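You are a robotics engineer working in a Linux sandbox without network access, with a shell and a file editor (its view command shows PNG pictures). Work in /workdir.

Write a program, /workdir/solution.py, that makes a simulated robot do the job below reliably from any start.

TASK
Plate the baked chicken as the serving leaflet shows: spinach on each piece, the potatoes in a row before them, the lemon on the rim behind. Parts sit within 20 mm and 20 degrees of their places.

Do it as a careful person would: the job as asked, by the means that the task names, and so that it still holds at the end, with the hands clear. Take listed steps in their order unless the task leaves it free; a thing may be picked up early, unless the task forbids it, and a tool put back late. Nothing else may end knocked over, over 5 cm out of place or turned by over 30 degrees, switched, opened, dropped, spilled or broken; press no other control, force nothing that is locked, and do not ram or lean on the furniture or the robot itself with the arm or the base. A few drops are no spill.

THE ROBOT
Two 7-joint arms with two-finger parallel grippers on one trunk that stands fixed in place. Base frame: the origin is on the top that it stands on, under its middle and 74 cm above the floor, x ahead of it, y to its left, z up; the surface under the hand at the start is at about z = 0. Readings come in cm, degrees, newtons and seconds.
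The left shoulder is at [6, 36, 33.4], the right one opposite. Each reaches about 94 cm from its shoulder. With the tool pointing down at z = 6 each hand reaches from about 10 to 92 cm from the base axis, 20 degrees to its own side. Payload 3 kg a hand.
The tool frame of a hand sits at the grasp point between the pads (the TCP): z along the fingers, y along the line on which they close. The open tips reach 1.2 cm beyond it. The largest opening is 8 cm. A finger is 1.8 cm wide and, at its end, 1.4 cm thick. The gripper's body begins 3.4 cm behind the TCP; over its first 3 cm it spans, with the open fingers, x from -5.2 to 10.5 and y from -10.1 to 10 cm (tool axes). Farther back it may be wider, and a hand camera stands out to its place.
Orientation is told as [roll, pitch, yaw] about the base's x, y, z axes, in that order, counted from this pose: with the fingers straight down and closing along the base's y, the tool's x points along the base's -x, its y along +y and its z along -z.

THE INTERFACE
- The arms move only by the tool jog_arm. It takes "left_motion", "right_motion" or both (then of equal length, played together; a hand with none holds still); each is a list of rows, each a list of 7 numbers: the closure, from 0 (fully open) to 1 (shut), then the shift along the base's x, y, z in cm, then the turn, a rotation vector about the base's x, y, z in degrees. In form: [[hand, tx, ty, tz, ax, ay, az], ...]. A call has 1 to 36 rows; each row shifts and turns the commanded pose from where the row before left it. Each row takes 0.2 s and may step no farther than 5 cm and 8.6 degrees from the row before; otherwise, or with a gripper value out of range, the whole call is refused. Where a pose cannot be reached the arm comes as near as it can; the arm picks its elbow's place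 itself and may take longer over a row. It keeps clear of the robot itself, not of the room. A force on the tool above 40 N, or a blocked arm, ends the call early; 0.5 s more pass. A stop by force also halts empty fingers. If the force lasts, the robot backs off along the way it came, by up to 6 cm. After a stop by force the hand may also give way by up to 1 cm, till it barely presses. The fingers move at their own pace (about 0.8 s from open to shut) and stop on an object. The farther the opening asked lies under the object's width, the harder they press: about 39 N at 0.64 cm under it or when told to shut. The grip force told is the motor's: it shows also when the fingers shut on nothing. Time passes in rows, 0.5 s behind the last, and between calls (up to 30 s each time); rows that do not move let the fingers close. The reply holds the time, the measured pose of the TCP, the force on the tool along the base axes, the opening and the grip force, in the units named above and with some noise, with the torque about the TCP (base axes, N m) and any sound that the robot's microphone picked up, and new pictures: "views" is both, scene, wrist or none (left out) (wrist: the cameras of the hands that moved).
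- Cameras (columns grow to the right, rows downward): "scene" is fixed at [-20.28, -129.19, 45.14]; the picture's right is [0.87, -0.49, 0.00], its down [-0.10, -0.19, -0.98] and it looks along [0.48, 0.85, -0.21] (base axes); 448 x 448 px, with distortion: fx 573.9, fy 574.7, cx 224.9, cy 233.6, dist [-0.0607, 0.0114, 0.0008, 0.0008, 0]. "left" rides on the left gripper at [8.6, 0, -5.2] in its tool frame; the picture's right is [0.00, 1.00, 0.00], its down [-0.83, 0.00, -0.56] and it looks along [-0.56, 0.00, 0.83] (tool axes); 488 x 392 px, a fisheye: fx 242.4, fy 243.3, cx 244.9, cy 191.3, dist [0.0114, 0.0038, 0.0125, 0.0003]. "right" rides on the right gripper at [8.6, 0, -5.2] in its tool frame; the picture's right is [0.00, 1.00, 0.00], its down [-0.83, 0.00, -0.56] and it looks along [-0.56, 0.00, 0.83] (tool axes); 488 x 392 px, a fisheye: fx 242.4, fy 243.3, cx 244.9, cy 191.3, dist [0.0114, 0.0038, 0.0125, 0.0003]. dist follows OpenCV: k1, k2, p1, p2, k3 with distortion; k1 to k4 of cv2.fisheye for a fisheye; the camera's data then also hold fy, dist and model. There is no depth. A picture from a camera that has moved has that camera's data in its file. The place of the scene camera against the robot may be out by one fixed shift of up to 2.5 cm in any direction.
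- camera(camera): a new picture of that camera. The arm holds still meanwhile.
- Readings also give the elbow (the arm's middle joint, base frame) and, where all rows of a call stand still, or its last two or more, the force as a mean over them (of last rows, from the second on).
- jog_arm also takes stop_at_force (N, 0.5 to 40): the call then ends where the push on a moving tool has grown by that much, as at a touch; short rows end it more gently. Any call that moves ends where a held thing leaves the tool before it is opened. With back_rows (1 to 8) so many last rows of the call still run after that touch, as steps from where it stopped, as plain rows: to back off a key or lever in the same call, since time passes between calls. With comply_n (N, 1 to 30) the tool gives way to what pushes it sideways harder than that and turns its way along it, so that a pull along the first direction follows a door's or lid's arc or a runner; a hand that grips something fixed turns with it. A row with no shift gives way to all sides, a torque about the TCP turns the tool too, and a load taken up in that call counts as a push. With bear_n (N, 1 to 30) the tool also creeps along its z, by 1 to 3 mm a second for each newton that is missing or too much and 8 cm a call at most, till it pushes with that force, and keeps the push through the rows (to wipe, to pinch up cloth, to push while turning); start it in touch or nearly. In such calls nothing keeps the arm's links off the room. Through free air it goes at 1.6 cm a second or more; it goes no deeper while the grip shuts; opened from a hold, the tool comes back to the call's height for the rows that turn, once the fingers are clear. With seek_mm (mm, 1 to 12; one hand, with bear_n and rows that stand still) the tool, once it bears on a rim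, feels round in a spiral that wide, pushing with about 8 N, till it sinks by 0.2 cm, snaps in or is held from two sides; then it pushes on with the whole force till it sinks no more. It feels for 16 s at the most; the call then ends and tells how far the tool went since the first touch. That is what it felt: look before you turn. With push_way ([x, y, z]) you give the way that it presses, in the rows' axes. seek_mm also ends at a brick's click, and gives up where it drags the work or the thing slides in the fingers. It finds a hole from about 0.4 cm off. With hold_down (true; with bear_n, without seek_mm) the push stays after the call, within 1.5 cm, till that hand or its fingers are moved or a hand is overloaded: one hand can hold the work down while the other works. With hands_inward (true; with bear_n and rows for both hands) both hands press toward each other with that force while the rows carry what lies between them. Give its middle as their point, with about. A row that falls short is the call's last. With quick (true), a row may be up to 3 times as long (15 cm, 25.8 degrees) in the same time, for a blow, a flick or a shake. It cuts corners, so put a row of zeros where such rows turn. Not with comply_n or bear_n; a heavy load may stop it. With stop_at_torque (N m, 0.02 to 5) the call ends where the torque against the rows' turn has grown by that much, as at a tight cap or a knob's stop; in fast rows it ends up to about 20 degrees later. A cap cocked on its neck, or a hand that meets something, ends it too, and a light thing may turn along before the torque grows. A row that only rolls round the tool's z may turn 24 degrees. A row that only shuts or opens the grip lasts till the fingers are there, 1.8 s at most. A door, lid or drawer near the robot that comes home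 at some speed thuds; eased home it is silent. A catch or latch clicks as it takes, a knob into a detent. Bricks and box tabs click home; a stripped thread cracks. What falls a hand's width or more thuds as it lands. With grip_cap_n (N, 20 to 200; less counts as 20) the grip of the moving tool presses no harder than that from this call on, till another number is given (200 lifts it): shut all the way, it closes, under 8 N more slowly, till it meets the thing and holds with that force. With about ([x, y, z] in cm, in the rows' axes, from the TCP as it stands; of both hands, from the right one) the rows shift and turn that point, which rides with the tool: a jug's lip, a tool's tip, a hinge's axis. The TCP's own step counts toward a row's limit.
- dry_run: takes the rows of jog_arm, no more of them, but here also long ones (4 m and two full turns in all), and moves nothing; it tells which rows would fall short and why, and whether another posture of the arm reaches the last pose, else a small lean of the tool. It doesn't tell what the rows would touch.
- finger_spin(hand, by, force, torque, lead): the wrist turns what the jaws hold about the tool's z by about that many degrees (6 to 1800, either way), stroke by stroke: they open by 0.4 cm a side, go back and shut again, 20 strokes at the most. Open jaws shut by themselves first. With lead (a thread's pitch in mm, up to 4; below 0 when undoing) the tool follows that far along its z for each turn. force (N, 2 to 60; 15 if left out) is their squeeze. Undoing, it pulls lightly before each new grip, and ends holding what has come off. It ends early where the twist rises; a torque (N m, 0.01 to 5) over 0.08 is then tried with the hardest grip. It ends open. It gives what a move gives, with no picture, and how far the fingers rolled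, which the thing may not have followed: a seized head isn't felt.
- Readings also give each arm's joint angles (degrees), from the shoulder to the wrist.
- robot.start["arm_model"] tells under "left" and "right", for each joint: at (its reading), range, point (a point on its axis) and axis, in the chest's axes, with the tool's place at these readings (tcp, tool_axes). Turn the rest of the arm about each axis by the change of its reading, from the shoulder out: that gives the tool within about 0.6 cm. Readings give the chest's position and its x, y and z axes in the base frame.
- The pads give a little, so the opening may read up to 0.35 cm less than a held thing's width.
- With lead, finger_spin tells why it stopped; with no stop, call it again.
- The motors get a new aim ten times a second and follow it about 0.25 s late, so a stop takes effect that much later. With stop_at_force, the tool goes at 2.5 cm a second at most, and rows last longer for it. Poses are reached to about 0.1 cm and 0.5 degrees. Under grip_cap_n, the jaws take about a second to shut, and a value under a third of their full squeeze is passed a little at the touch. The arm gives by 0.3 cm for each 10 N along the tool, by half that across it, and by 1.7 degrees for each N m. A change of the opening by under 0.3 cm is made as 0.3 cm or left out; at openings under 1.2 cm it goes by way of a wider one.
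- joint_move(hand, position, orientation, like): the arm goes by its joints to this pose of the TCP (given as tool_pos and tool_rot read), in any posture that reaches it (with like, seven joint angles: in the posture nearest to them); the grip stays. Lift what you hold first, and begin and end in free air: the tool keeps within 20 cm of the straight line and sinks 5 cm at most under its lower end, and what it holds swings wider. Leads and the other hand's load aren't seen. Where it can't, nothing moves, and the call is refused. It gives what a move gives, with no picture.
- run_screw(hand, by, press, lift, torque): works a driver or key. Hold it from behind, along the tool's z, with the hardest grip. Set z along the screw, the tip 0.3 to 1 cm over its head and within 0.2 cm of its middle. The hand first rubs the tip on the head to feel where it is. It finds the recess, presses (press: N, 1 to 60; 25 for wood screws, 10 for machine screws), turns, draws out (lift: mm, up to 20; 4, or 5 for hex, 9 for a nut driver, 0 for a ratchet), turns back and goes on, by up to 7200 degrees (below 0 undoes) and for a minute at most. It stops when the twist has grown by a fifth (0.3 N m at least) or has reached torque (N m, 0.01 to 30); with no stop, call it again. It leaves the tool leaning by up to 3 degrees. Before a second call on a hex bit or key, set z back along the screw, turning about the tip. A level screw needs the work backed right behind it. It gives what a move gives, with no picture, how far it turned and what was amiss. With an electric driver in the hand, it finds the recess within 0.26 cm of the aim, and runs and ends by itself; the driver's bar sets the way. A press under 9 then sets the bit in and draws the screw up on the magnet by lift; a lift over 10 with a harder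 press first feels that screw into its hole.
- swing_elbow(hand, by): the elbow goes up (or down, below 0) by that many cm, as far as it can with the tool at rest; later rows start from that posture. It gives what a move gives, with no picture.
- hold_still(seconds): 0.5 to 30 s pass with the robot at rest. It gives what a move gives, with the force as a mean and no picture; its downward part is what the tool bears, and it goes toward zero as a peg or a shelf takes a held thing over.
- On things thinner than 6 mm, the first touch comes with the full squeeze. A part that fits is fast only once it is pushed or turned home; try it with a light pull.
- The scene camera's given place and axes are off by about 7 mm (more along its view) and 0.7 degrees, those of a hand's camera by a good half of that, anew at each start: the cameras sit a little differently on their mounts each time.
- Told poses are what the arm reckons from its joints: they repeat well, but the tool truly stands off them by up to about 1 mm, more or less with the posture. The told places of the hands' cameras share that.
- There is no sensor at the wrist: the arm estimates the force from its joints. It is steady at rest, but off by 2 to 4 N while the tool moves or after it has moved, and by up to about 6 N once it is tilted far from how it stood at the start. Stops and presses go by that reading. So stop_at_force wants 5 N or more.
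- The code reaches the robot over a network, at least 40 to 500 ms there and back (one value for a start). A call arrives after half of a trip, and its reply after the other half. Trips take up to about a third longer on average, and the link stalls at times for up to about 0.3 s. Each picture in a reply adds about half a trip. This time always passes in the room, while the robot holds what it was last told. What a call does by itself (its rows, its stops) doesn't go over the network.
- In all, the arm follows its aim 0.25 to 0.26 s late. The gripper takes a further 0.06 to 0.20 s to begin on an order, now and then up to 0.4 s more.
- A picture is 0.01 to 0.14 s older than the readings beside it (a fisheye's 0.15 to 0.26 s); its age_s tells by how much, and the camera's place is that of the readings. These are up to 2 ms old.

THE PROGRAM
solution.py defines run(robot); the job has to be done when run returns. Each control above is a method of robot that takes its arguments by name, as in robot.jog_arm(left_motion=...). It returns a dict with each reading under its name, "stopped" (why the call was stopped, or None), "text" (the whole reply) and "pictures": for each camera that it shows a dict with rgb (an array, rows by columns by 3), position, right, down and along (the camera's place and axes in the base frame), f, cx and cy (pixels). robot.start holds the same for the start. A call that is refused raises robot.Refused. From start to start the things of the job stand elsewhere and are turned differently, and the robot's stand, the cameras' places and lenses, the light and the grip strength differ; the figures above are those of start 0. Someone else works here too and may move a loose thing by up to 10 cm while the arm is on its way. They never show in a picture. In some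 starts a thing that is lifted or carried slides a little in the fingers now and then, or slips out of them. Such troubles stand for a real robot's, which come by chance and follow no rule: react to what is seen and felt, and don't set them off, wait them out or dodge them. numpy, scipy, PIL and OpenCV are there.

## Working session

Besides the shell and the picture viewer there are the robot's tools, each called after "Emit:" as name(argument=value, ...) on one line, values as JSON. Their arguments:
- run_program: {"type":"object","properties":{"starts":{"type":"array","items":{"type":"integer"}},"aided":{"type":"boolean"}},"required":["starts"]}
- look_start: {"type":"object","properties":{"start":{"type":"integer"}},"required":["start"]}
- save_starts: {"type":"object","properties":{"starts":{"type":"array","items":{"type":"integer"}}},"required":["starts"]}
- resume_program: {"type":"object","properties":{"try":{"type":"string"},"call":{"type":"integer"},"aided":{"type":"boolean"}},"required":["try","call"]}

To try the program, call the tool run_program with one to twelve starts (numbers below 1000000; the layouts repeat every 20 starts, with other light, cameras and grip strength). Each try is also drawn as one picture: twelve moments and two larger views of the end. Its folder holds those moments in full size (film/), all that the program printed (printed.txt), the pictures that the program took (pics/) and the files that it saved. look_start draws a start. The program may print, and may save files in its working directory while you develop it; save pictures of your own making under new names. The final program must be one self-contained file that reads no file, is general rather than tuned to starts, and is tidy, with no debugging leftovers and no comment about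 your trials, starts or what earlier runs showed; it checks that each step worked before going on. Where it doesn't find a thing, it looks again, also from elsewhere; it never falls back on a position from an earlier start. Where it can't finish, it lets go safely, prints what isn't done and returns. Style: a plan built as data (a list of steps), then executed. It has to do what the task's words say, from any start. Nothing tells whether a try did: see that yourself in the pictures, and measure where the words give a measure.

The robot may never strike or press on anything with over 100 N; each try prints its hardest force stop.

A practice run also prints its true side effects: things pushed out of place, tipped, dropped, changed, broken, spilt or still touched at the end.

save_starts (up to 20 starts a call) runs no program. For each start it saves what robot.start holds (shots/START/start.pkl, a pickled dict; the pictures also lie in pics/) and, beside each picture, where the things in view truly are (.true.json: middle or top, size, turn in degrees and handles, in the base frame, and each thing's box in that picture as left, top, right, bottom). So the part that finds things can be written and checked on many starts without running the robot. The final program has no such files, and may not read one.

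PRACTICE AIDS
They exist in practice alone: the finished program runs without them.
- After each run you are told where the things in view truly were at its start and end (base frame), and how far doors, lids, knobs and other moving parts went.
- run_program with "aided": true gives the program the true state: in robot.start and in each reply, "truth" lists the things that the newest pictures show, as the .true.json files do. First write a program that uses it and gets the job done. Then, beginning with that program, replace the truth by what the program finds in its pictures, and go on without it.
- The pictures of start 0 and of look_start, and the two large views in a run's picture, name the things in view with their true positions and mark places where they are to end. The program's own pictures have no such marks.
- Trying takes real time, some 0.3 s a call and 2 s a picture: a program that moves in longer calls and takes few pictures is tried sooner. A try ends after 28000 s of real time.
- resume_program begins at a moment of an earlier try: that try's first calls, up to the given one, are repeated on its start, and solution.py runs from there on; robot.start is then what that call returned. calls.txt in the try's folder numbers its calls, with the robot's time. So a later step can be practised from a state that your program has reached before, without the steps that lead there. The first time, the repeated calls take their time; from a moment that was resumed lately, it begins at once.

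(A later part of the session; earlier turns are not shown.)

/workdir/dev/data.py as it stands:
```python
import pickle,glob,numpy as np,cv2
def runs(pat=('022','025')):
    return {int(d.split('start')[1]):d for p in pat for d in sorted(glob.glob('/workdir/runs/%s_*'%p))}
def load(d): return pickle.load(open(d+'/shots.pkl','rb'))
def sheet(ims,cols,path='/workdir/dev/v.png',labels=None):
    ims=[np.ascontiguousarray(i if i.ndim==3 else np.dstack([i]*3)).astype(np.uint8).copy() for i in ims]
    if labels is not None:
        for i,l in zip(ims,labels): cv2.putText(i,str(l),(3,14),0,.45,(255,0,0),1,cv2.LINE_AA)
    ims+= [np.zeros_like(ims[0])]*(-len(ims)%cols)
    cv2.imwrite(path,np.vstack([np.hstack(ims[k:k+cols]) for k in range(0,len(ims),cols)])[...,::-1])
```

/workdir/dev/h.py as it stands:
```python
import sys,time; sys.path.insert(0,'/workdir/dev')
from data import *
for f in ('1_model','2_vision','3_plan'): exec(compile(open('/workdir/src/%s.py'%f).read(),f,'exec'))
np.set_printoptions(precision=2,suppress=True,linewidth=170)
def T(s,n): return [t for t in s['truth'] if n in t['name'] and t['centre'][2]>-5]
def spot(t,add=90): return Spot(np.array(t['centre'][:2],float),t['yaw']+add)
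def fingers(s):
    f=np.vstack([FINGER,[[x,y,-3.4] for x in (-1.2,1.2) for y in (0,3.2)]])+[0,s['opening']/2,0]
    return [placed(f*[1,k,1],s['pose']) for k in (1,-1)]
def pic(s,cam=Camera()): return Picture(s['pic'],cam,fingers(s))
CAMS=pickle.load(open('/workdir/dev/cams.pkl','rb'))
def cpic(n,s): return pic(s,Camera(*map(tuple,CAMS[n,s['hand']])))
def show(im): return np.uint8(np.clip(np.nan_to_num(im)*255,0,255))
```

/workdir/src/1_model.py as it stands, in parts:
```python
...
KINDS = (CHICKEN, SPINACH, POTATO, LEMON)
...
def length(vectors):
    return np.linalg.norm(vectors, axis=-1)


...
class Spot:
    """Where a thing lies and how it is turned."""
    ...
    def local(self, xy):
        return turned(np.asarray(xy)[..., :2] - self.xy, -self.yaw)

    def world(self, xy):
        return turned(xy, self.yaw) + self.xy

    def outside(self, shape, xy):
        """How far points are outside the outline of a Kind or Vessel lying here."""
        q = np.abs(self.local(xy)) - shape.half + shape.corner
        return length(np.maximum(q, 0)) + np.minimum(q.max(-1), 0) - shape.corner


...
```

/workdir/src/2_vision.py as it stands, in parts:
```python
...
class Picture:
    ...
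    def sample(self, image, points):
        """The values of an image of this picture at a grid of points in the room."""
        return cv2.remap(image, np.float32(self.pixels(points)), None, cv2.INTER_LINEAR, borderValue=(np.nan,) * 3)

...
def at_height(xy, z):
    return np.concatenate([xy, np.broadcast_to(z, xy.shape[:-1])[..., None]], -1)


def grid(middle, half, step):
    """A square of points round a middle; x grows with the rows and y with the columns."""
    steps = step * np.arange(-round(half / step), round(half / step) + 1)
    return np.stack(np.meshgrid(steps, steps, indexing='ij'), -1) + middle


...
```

View /workdir/dev/v.png

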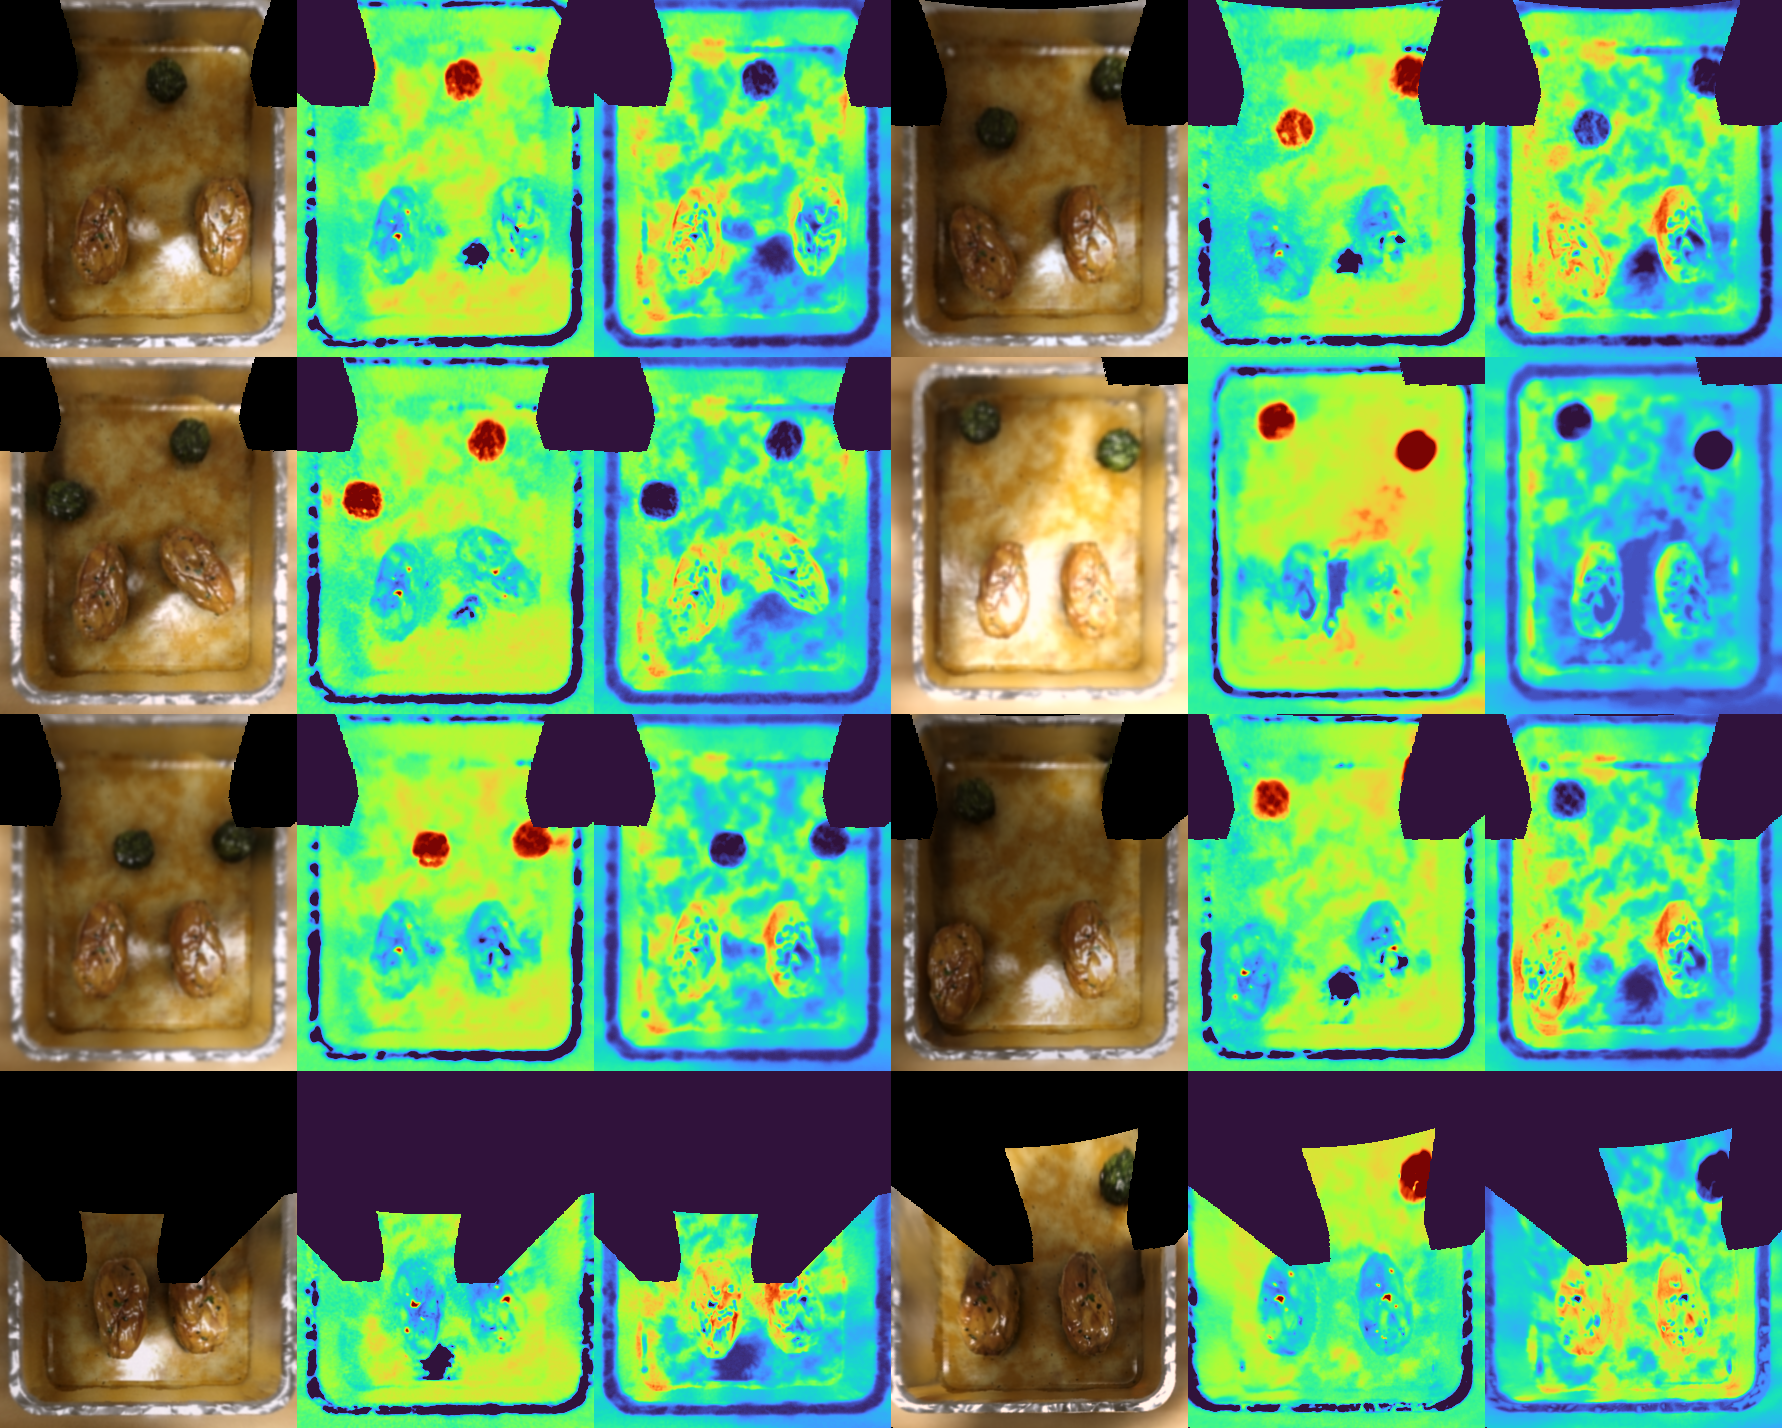

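```bash
cd /workdir; cat > dev/carve.py <<'E'
exec(open('dev/h.py').read())
R=runs()
K={'chicken':(5.0,3.0,3.0),'potato':(2.2,2.2,3.0),'lemon':(3.4,1.8,2.4),'spinach':(2.3,2.3,2.2)}
vox={k:np.stack(np.meshgrid(np.arange(-a,a+.01,.1),np.arange(-b,b+.01,.1),np.arange(0,c+.01,.1),indexing='ij'),-1) for k,(a,b,c) in K.items()}
acc={k:[np.zeros(v.shape[:3]),np.zeros(v.shape[:3]),0] for k,v in vox.items()}
for n,d in R.items():
    for s in load(d):
        if s['tag'] not in('close','pre','plate','hover','survey','cal'): continue
        p=cpic(n,s); r,g,b=np.moveaxis(p.rgb,-1,0)
        pl=spot(T(s,'plate')[0]) if T(s,'plate') else None
        for k in K:
            for t in T(s,k):
                c=np.array(t['centre']); z0=t['foot_top_z'][0]
                if t['tilt']>3 or z0>1.0 or length(c-p.position)>28: continue
                onplate=pl is not None and length(c[:2]-pl.xy)<8
                if k=='chicken' and not onplate: continue
                if k in('potato','lemon') and z0<.3: continue
                if k=='spinach': m=np.float32((g>r*0.93)&(g>b*1.15)|(g<.09))
                else: m=np.float32((r-b)/(r+b+.03)>(.33 if k=='chicken' else .3))
                m[np.isnan(r)]=np.nan
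                v=vox[k]; P=np.concatenate([spot(t,0).world(v[...,:2]),v[...,2:]+c[2]-t['size'][2]/2],-1)
                val=p.sample(m,P.reshape(v.shape[0],-1,3)).reshape(v.shape[:3])
                if np.isnan(val).mean()>.2: continue
                acc[k][0]+=np.nan_to_num(val); acc[k][1]+=np.isfinite(val); acc[k][2]+=1
pickle.dump((vox,acc),open('dev/carve.pkl','wb'))
E
python3 dev/carve.py; python3 - <<'E'
exec(open('dev/h.py').read())
vox,acc=pickle.load(open('dev/carve.pkl','rb'))
rows=[]
for k in vox:
    a=acc[k][0]/np.maximum(acc[k][1],1); print(k,acc[k][2])
    ims=[]
    for z in (2,6,10,14,18,22):
        z=min(z,a.shape[2]-1)
        im=np.zeros((101,61)); s=a[::-1,::-1,z]; o=((101-s.shape[0])//2,(61-s.shape[1])//2); im[o[0]:o[0]+s.shape[0],o[1]:o[1]+s.shape[1]]=s
        ims.append(im)
    for s in (a[::-1,a.shape[1]//2,:],a[a.shape[0]//2,::-1,:]):
        im=np.zeros((101,61)); o=((101-s.shape[0])//2,10); im[o[0]:o[0]+s.shape[0],o[1]:o[1]+s.shape[1]]=s; ims.append(im)
    rows+=[cv2.resize(cv2.applyColorMap(show(i**2),cv2.COLORMAP_TURBO)[...,::-1],None,fx=3,fy=3,interpolation=0) for i in ims]
sheet(rows,8)
E
```

```text
chicken 275
potato 455
lemon 210
spinach 245
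```

View /workdir/dev/v.png

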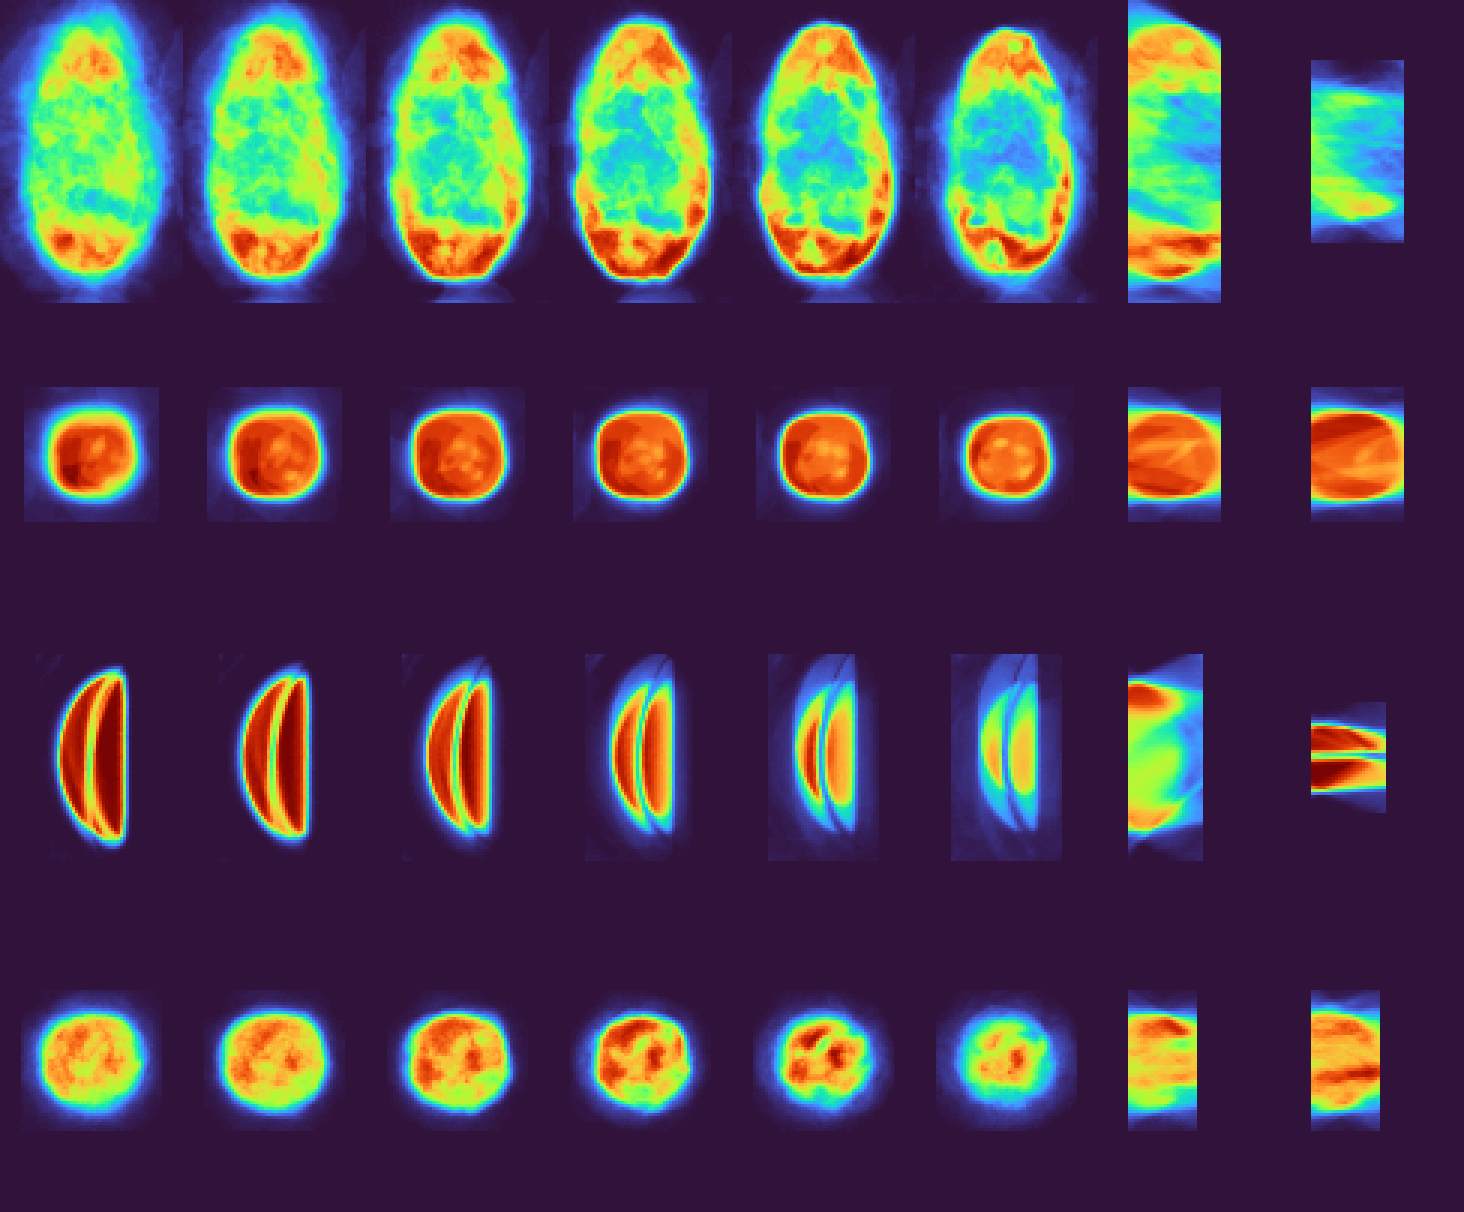

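```bash
cd /workdir; cat > dev/crops.py <<'E'
# rectified crops of every food in its own frame
exec(open('dev/h.py').read())
R=runs(); out=[]
for n,d in R.items():
    for i,s in enumerate(load(d)):
        if s['tag'] not in('close','pre','plate','survey'): continue
        p=cpic(n,s)
        for k in KINDS:
            for t in T(s,k.name):
                c=np.array(t['centre']); z0=c[2]-t['size'][2]/2
                if t['tilt']>4 or length(c-p.position)>33 or length(c[:2]-p.position[:2])>p.position[2]*.9: continue
                sp=spot(t,0); g=at_height(sp.world(grid([0,0],k.half[0]+1.6,.1)),z0+k.height/2)
                im=p.sample(p.rgb,g)
                if np.isnan(im).mean()>.05: continue
                out.append(dict(n=n,i=i,tag=s['tag'],kind=k.name,im=im.astype(np.float16),cam=np.r_[sp.local(p.position),p.position[2]-z0],z0=z0))
pickle.dump(out,open('dev/crops.pkl','wb')); print(len(out))
E
python3 dev/crops.py; cat > dev/fitbody.py <<'E'
exec(open('dev/h.py').read())
from scipy.optimize import minimize
from scipy.ndimage import map_coordinates
C=pickle.load(open('dev/crops.pkl','rb'))
A=np.linspace(0,2*np.pi,48,endpoint=False); D=np.c_[np.cos(A),np.sin(A)]
def field(im):
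    l=np.log(np.nan_to_num(np.float32(im),nan=.3)+.1); r,g,b=np.moveaxis(l,-1,0)
    o=cv2.GaussianBlur(np.dstack([g,3*(r-g),1.5*(g-b)]),(0,0),.8)
    gx,gy=np.gradient(o,.1,axis=(0,1))
    xx,yy,xy=(gx*gx).sum(-1),(gy*gy).sum(-1),(gx*gy).sum(-1)
    nrm=cv2.GaussianBlur(xx+yy,(0,0),2.5)+.1
    return (xx-yy+2j*xy)/nrm
ims=[]
for k in KINDS:
    cs=[c for c in C if c['kind']==k.name]
    for lo,hi in((0,.2),(.2,.4),(.4,.9)):
      sel=[c for c in cs if lo<=length(c['cam'][:2])/c['cam'][2]<hi]
      F=np.mean([field(c['im']) for c in sel],0); print(k.name,len(sel))
      im=np.zeros((121,121)); o=(121-len(F))//2; im[o:o+len(F),o:o+len(F)]=np.abs(F)[::-1,::-1]
      ims.append(cv2.resize(cv2.applyColorMap(show(im/1.5),cv2.COLORMAP_TURBO)[...,::-1],None,fx=3,fy=3,interpolation=0))
sheet(ims,3)
E
python3 dev/fitbody.py
```

```text
1710
chicken 367
chicken 64
chicken 84
spinach 259
spinach 37
spinach 160
potato 308
potato 140
potato 76
lemon 75
lemon 12
lemon 90
```

View /workdir/dev/v.png

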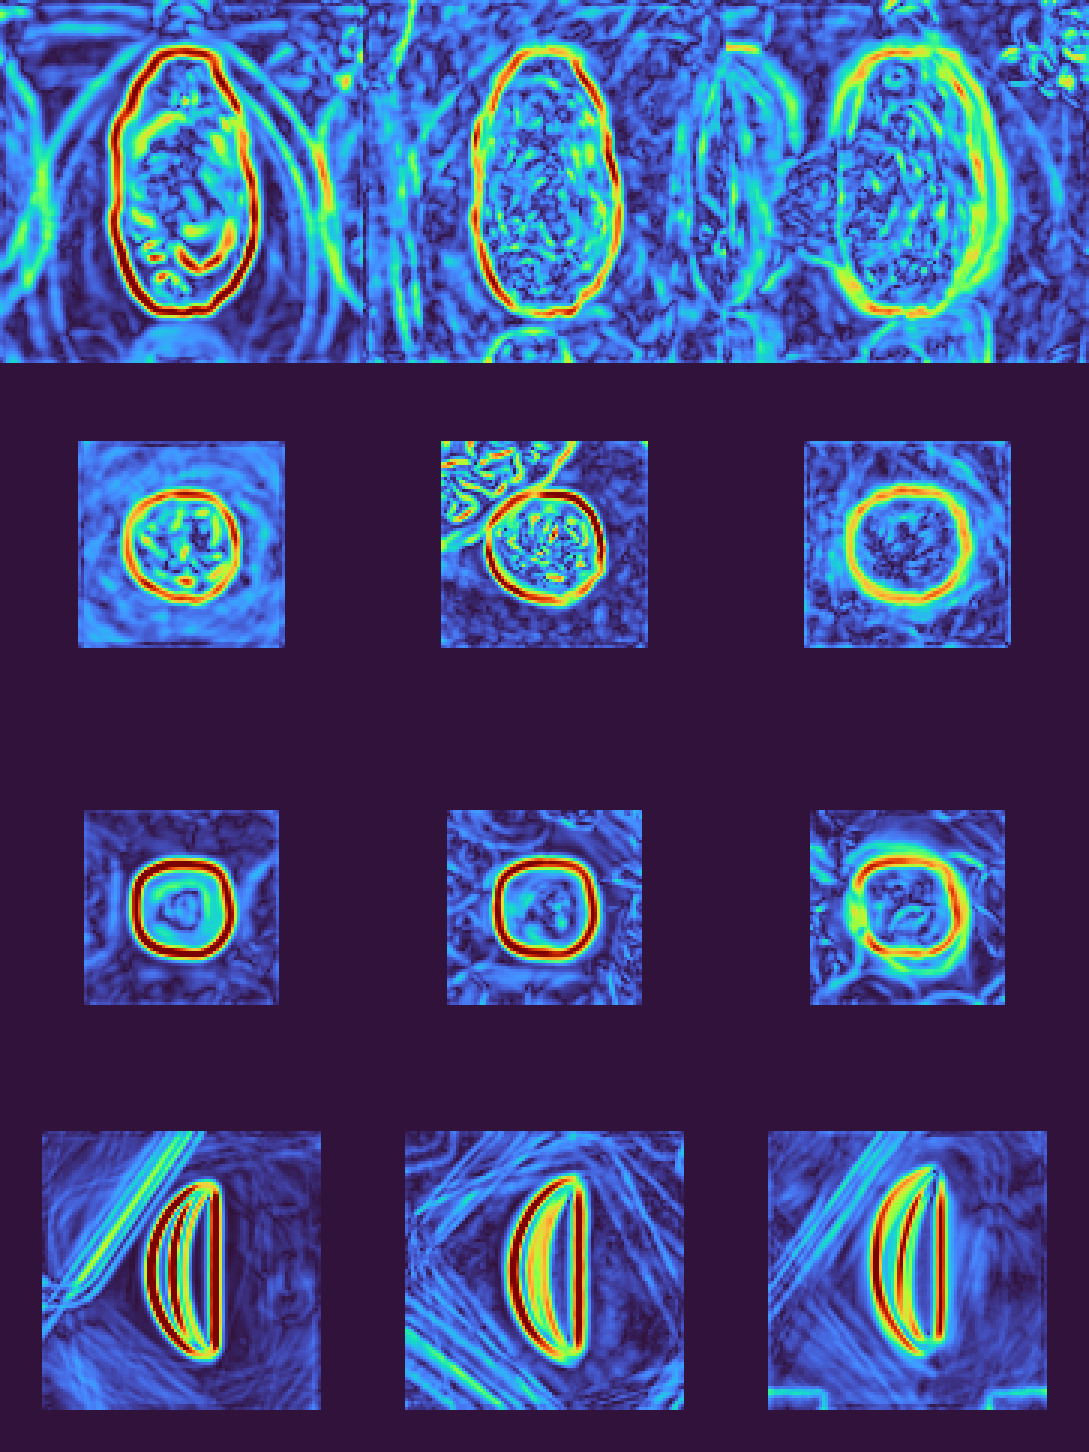

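```bash
cd /workdir; cat > dev/fitbody.py <<'E'
exec(open('dev/h.py').read())
from scipy.optimize import minimize
C=pickle.load(open('dev/crops.pkl','rb'))
A=np.linspace(0,2*np.pi,72,endpoint=False); D=np.c_[np.cos(A),np.sin(A)]
def field(im):
    l=np.log(np.nan_to_num(np.float32(im),nan=.3)+.1); r,g,b=np.moveaxis(l,-1,0)
    o=cv2.GaussianBlur(np.dstack([g,3*(r-g),1.5*(g-b)]),(0,0),.8)
    gx,gy=np.gradient(o,.1,axis=(0,1))
    xx,yy,xy=(gx*gx).sum(-1),(gy*gy).sum(-1),(gx*gy).sum(-1)
    nrm=cv2.GaussianBlur(xx+yy,(0,0),2.5)+.1
    return np.float32(np.dstack([(xx-yy)/nrm,2*xy/nrm]))
def score(body,c,h):
    cam=c['cam']; flat=cam[:2]+(body[:,:2]-cam[:2])*(h-cam[2])/(body[:,2:]-cam[2])
    H=cv2.convexHull(np.float32(flat))[:,0]; H=np.vstack([H,H[:1]])
    s=np.r_[0,np.cumsum(length(np.diff(H,axis=0)))]; u=np.linspace(0,s[-1],60,endpoint=False)
    P=np.c_[np.interp(u,s,H[:,0]),np.interp(u,s,H[:,1])]; t=np.roll(P,-1,0)-np.roll(P,1,0); th=np.arctan2(t[:,1],t[:,0])+np.pi/2
    F=c['F']; m=(len(F)-1)/2
    v=cv2.remap(F,np.float32(P[None,:,1]*10+m),np.float32(P[None,:,0]*10+m),1)[0]
    return np.mean(v[:,0]*np.cos(2*th)+v[:,1]*np.sin(2*th))
def sup(a,b,n,taper,zc,up,dn,m):
    t=np.linspace(0,2*np.pi,24,endpoint=False); pw=lambda v,e:np.sign(v)*np.abs(v)**e
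    x,y=pw(np.cos(t),2/n),pw(np.sin(t),2/n); ring=np.c_[a*x,b*y*(1-taper*x)]
    return np.vstack([np.c_[ring*pw(np.cos(f),2/m),np.full(24,zc+(up if f>0 else dn)*pw(np.sin(f),2/m))] for f in np.radians([-60,-30,0,30,60])])
def poly(v):
    ring=np.reshape(v[4:],(-1,2)); zc,up,dn,m=v[:4]; pw=lambda v,e:np.sign(v)*np.abs(v)**e
    return np.vstack([np.c_[ring*pw(np.cos(f),2/m),np.full(len(ring),zc+(up if f>0 else dn)*pw(np.sin(f),2/m))] for f in np.radians([-60,-30,0,30,60])])
rng=np.random.default_rng(0)
def opt(name,f,x0,h):
    cs=[c for c in C if c['kind']==name]; ob=[c for c in cs if length(c['cam'][:2])/c['cam'][2]>.25]
    cs=[cs[i] for i in rng.permutation(len(cs))[:60]]+[ob[i] for i in rng.permutation(len(ob))[:60]]
    for c in cs: c['F']=field(c['im'])
    g=lambda x:np.mean([score(b,c,h) for b in [f(x)] for c in cs])
    x=np.array(x0,float); best=g(x); s0=best
    for st in (.2,.1,.05,.025):
        for rep in range(3):
            ch=0
            for i in range(len(x)):
                for d in (st,-st):
                    y=x.copy(); y[i]+=d; v=g(y)
                    if v>best: x,best,ch=y,v,1; break
            if not ch: break
    print(name,'%.2f->%.2f'%(s0,best),x.round(2).tolist(),flush=True)
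opt('chicken',lambda x:sup(*x),[4.4,2.3,2.3,.15,1.4,1.2,1.4,2.5],1.3)
opt('chicken',poly,[1.4,1.2,1.4,2.5, 4.4,.5,4.4,-.6,2.8,-1.6,-.6,-2.35,-1.8,-2.35,-3.4,-1.8,-4.35,-.9,-4.35,1.0,-3.4,1.8,-1.4,2.35,1.4,2.25,3.7,1.2],1.3)
opt('potato',lambda x:sup(x[0],x[0],x[1],0,*x[2:]),[1.55,3,1.25,1.25,1.25,3],1.25)
opt('spinach',lambda x:sup(x[0],x[0],2,0,*x[1:]),[1.8,.8,.9,.8,2.5],.85)
def wg(x):
    a,r,y0,ang,z0,n=x; arc=np.linspace(-np.pi/2,np.pi/2,17); pw=lambda v,e:np.sign(v)*np.abs(v)**e
    return np.array([[a*pw(np.sin(t),2/n),r*pw(np.cos(t),2/n)*np.cos(u)+y0,z0+r*pw(np.cos(t),2/n)*np.sin(u)] for t in arc for u in np.linspace(0,ang,4)])
opt('lemon',wg,[3,2.4,-1.2,.9,0,2],.95)
E
time python3 dev/fitbody.py
```

```text
chicken 1.01->1.05 [4.4, 2.3, 2.15, 0.15, 1.32, 1.42, 1.25, 2.78]
chicken 0.97->1.09 [1.4, 1.45, 1.45, 2.58, 4.35, 0.4, 4.23, -0.78, 2.88, -1.7, -0.12, -2.38, -1.95, -2.43, -3.4, -1.8, -4.38, -0.85, -4.32, 0.9, -3.25, 1.78, -1.68, 2.28, 1.58, 2.17, 3.72, 1.15]
potato 1.30->1.37 [1.55, 2.5, 1.1, 1.65, 1.5, 2.58]
spinach 0.95->1.08 [1.82, 1.0, 0.9, 1.43, 2.72]
lemon 1.53->1.62 [2.95, 2.3, -1.15, 0.82, 0.18, 1.95]
real	0m10.800s
user	0m10.875s
sys	0m0.116s
```

```bash
cd /workdir; python3 - <<'E'
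exec(open('dev/h.py').read())
C=pickle.load(open('dev/crops.pkl','rb'))
def hsv(im):
    im=cv2.GaussianBlur(np.float32(im),(0,0),.8); r,g,b=np.moveaxis(im,-1,0)
    return np.degrees(np.arctan2(1.732*(g-b),2*r-g-b)),(im.max(-1)-im.min(-1))/(im.max(-1)+.03),im.max(-1)
for k in KINDS:
  for where,f in (('src',lambda c:.3<c['z0']<.55),('plate',lambda c:c['z0']>=.55),('wood',lambda c:c['z0']<=.3)):
    cs=[c for c in C if c['kind']==k.name and f(c)]
    if not cs: continue
    I=[];O=[]
    for c in cs:
        g=grid([0,0],k.half[0]+1.6,.1); o=Spot(np.zeros(2),0).outside(k,g)
        ch=hsv(c['im']); I.append([np.nanpercentile(x[o<-.4],(25,50,75)) for x in ch]); O.append([np.nanpercentile(x[(o>.4)&(o<1.2)],(25,50,75)) for x in ch])
    for nm,X in(('in ',I),('out',O)):
        X=np.array(X); print(k.name,where,len(cs),nm,'hue q25/50/75',np.median(X[:,0],0).round(0),'med range',np.percentile(X[:,0,1],(1,10,90,99)).round(0),'sat',np.percentile(X[:,1,1],(1,10,50,90)).round(2),'val',np.percentile(X[:,2,1],(1,10,50,90,99)).round(2))
E
```

```text
chicken src 137 in  hue q25/50/75 [26. 30. 33.] med range [28. 28. 33. 35.] sat [0.47 0.55 0.64 0.69] val [0.3  0.36 0.48 0.73 0.91]
chicken src 137 out hue q25/50/75 [33. 37. 39.] med range [31. 33. 39. 40.] sat [0.28 0.41 0.63 0.7 ] val [0.29 0.35 0.49 0.79 0.98]
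chicken plate 383 in  hue q25/50/75 [32. 36. 56.] med range [29. 30. 38. 41.] sat [0.37 0.42 0.5  0.57] val [0.29 0.42 0.57 0.74 0.85]
chicken plate 383 out hue q25/50/75 [-120.   -5.   38.] med range [-130. -119.   37.   40.] sat [0.01 0.02 0.03 0.05] val [0.45 0.56 0.68 0.88 0.98]
spinach src 177 in  hue q25/50/75 [56. 59. 61.] med range [51. 55. 65. 70.] sat [0.2  0.27 0.41 0.45] val [0.09 0.12 0.18 0.34 0.47]
spinach src 177 out hue q25/50/75 [34. 36. 38.] med range [32. 34. 39. 42.] sat [0.33 0.53 0.65 0.69] val [0.19 0.26 0.39 0.6  0.83]
spinach plate 299 in  hue q25/50/75 [60. 64. 66.] med range [56. 59. 69. 72.] sat [0.11 0.17 0.23 0.42] val [0.15 0.26 0.4  0.6  0.67]
spinach plate 299 out hue q25/50/75 [27. 32. 35.] med range [-44.  28.  34.  36.] sat [0.03 0.18 0.3  0.51] val [0.37 0.43 0.62 0.87 1.  ]
spinach wood 5 in  hue q25/50/75 [56. 60. 64.] med range [33. 43. 65. 66.] sat [0.16 0.2  0.28 0.36] val [0.12 0.14 0.17 0.41 0.51]
spinach wood 5 out hue q25/50/75 [30. 31. 33.] med range [31. 31. 33. 33.] sat [0.53 0.53 0.54 0.54] val [0.37 0.39 0.42 0.43 0.43]
potato src 256 in  hue q25/50/75 [34. 36. 38.] med range [31. 33. 41. 45.] sat [0.42 0.54 0.62 0.74] val [0.41 0.57 0.8  0.95 1.01]
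potato src 256 out hue q25/50/75 [-45. -34. -15.] med range [-152. -112.   26.   32.] sat [0.02 0.03 0.04 0.12] val [0.38 0.54 0.96 1.03 1.07]
potato plate 273 in  hue q25/50/75 [35. 37. 40.] med range [32. 34. 46. 63.] sat [0.2  0.33 0.44 0.67] val [0.58 0.7  0.95 1.01 1.04]
potato plate 273 out hue q25/50/75 [-121.  -82.   10.] med range [-135. -128.   26.   40.] sat [0.02 0.02 0.03 0.05] val [0.5  0.74 0.86 0.99 1.05]
lemon src 165 in  hue q25/50/75 [44. 46. 49.] med range [40. 42. 48. 50.] sat [0.52 0.59 0.67 0.73] val [0.37 0.42 0.63 0.8  0.89]
lemon src 165 out hue q25/50/75 [-19.  10.  29.] med range [-143.  -91.   32.   34.] sat [0.02 0.03 0.05 0.16] val [0.35 0.41 0.7  1.03 1.07]
lemon wood 15 in  hue q25/50/75 [45. 46. 50.] med range [46. 46. 46. 46.] sat [0.65 0.65 0.66 0.66] val [0.77 0.79 0.82 0.86 0.87]
lemon wood 15 out hue q25/50/75 [31. 32. 33.] med range [32. 32. 32. 33.] sat [0.37 0.37 0.37 0.37] val [0.7  0.72 0.75 0.78 0.79]
```

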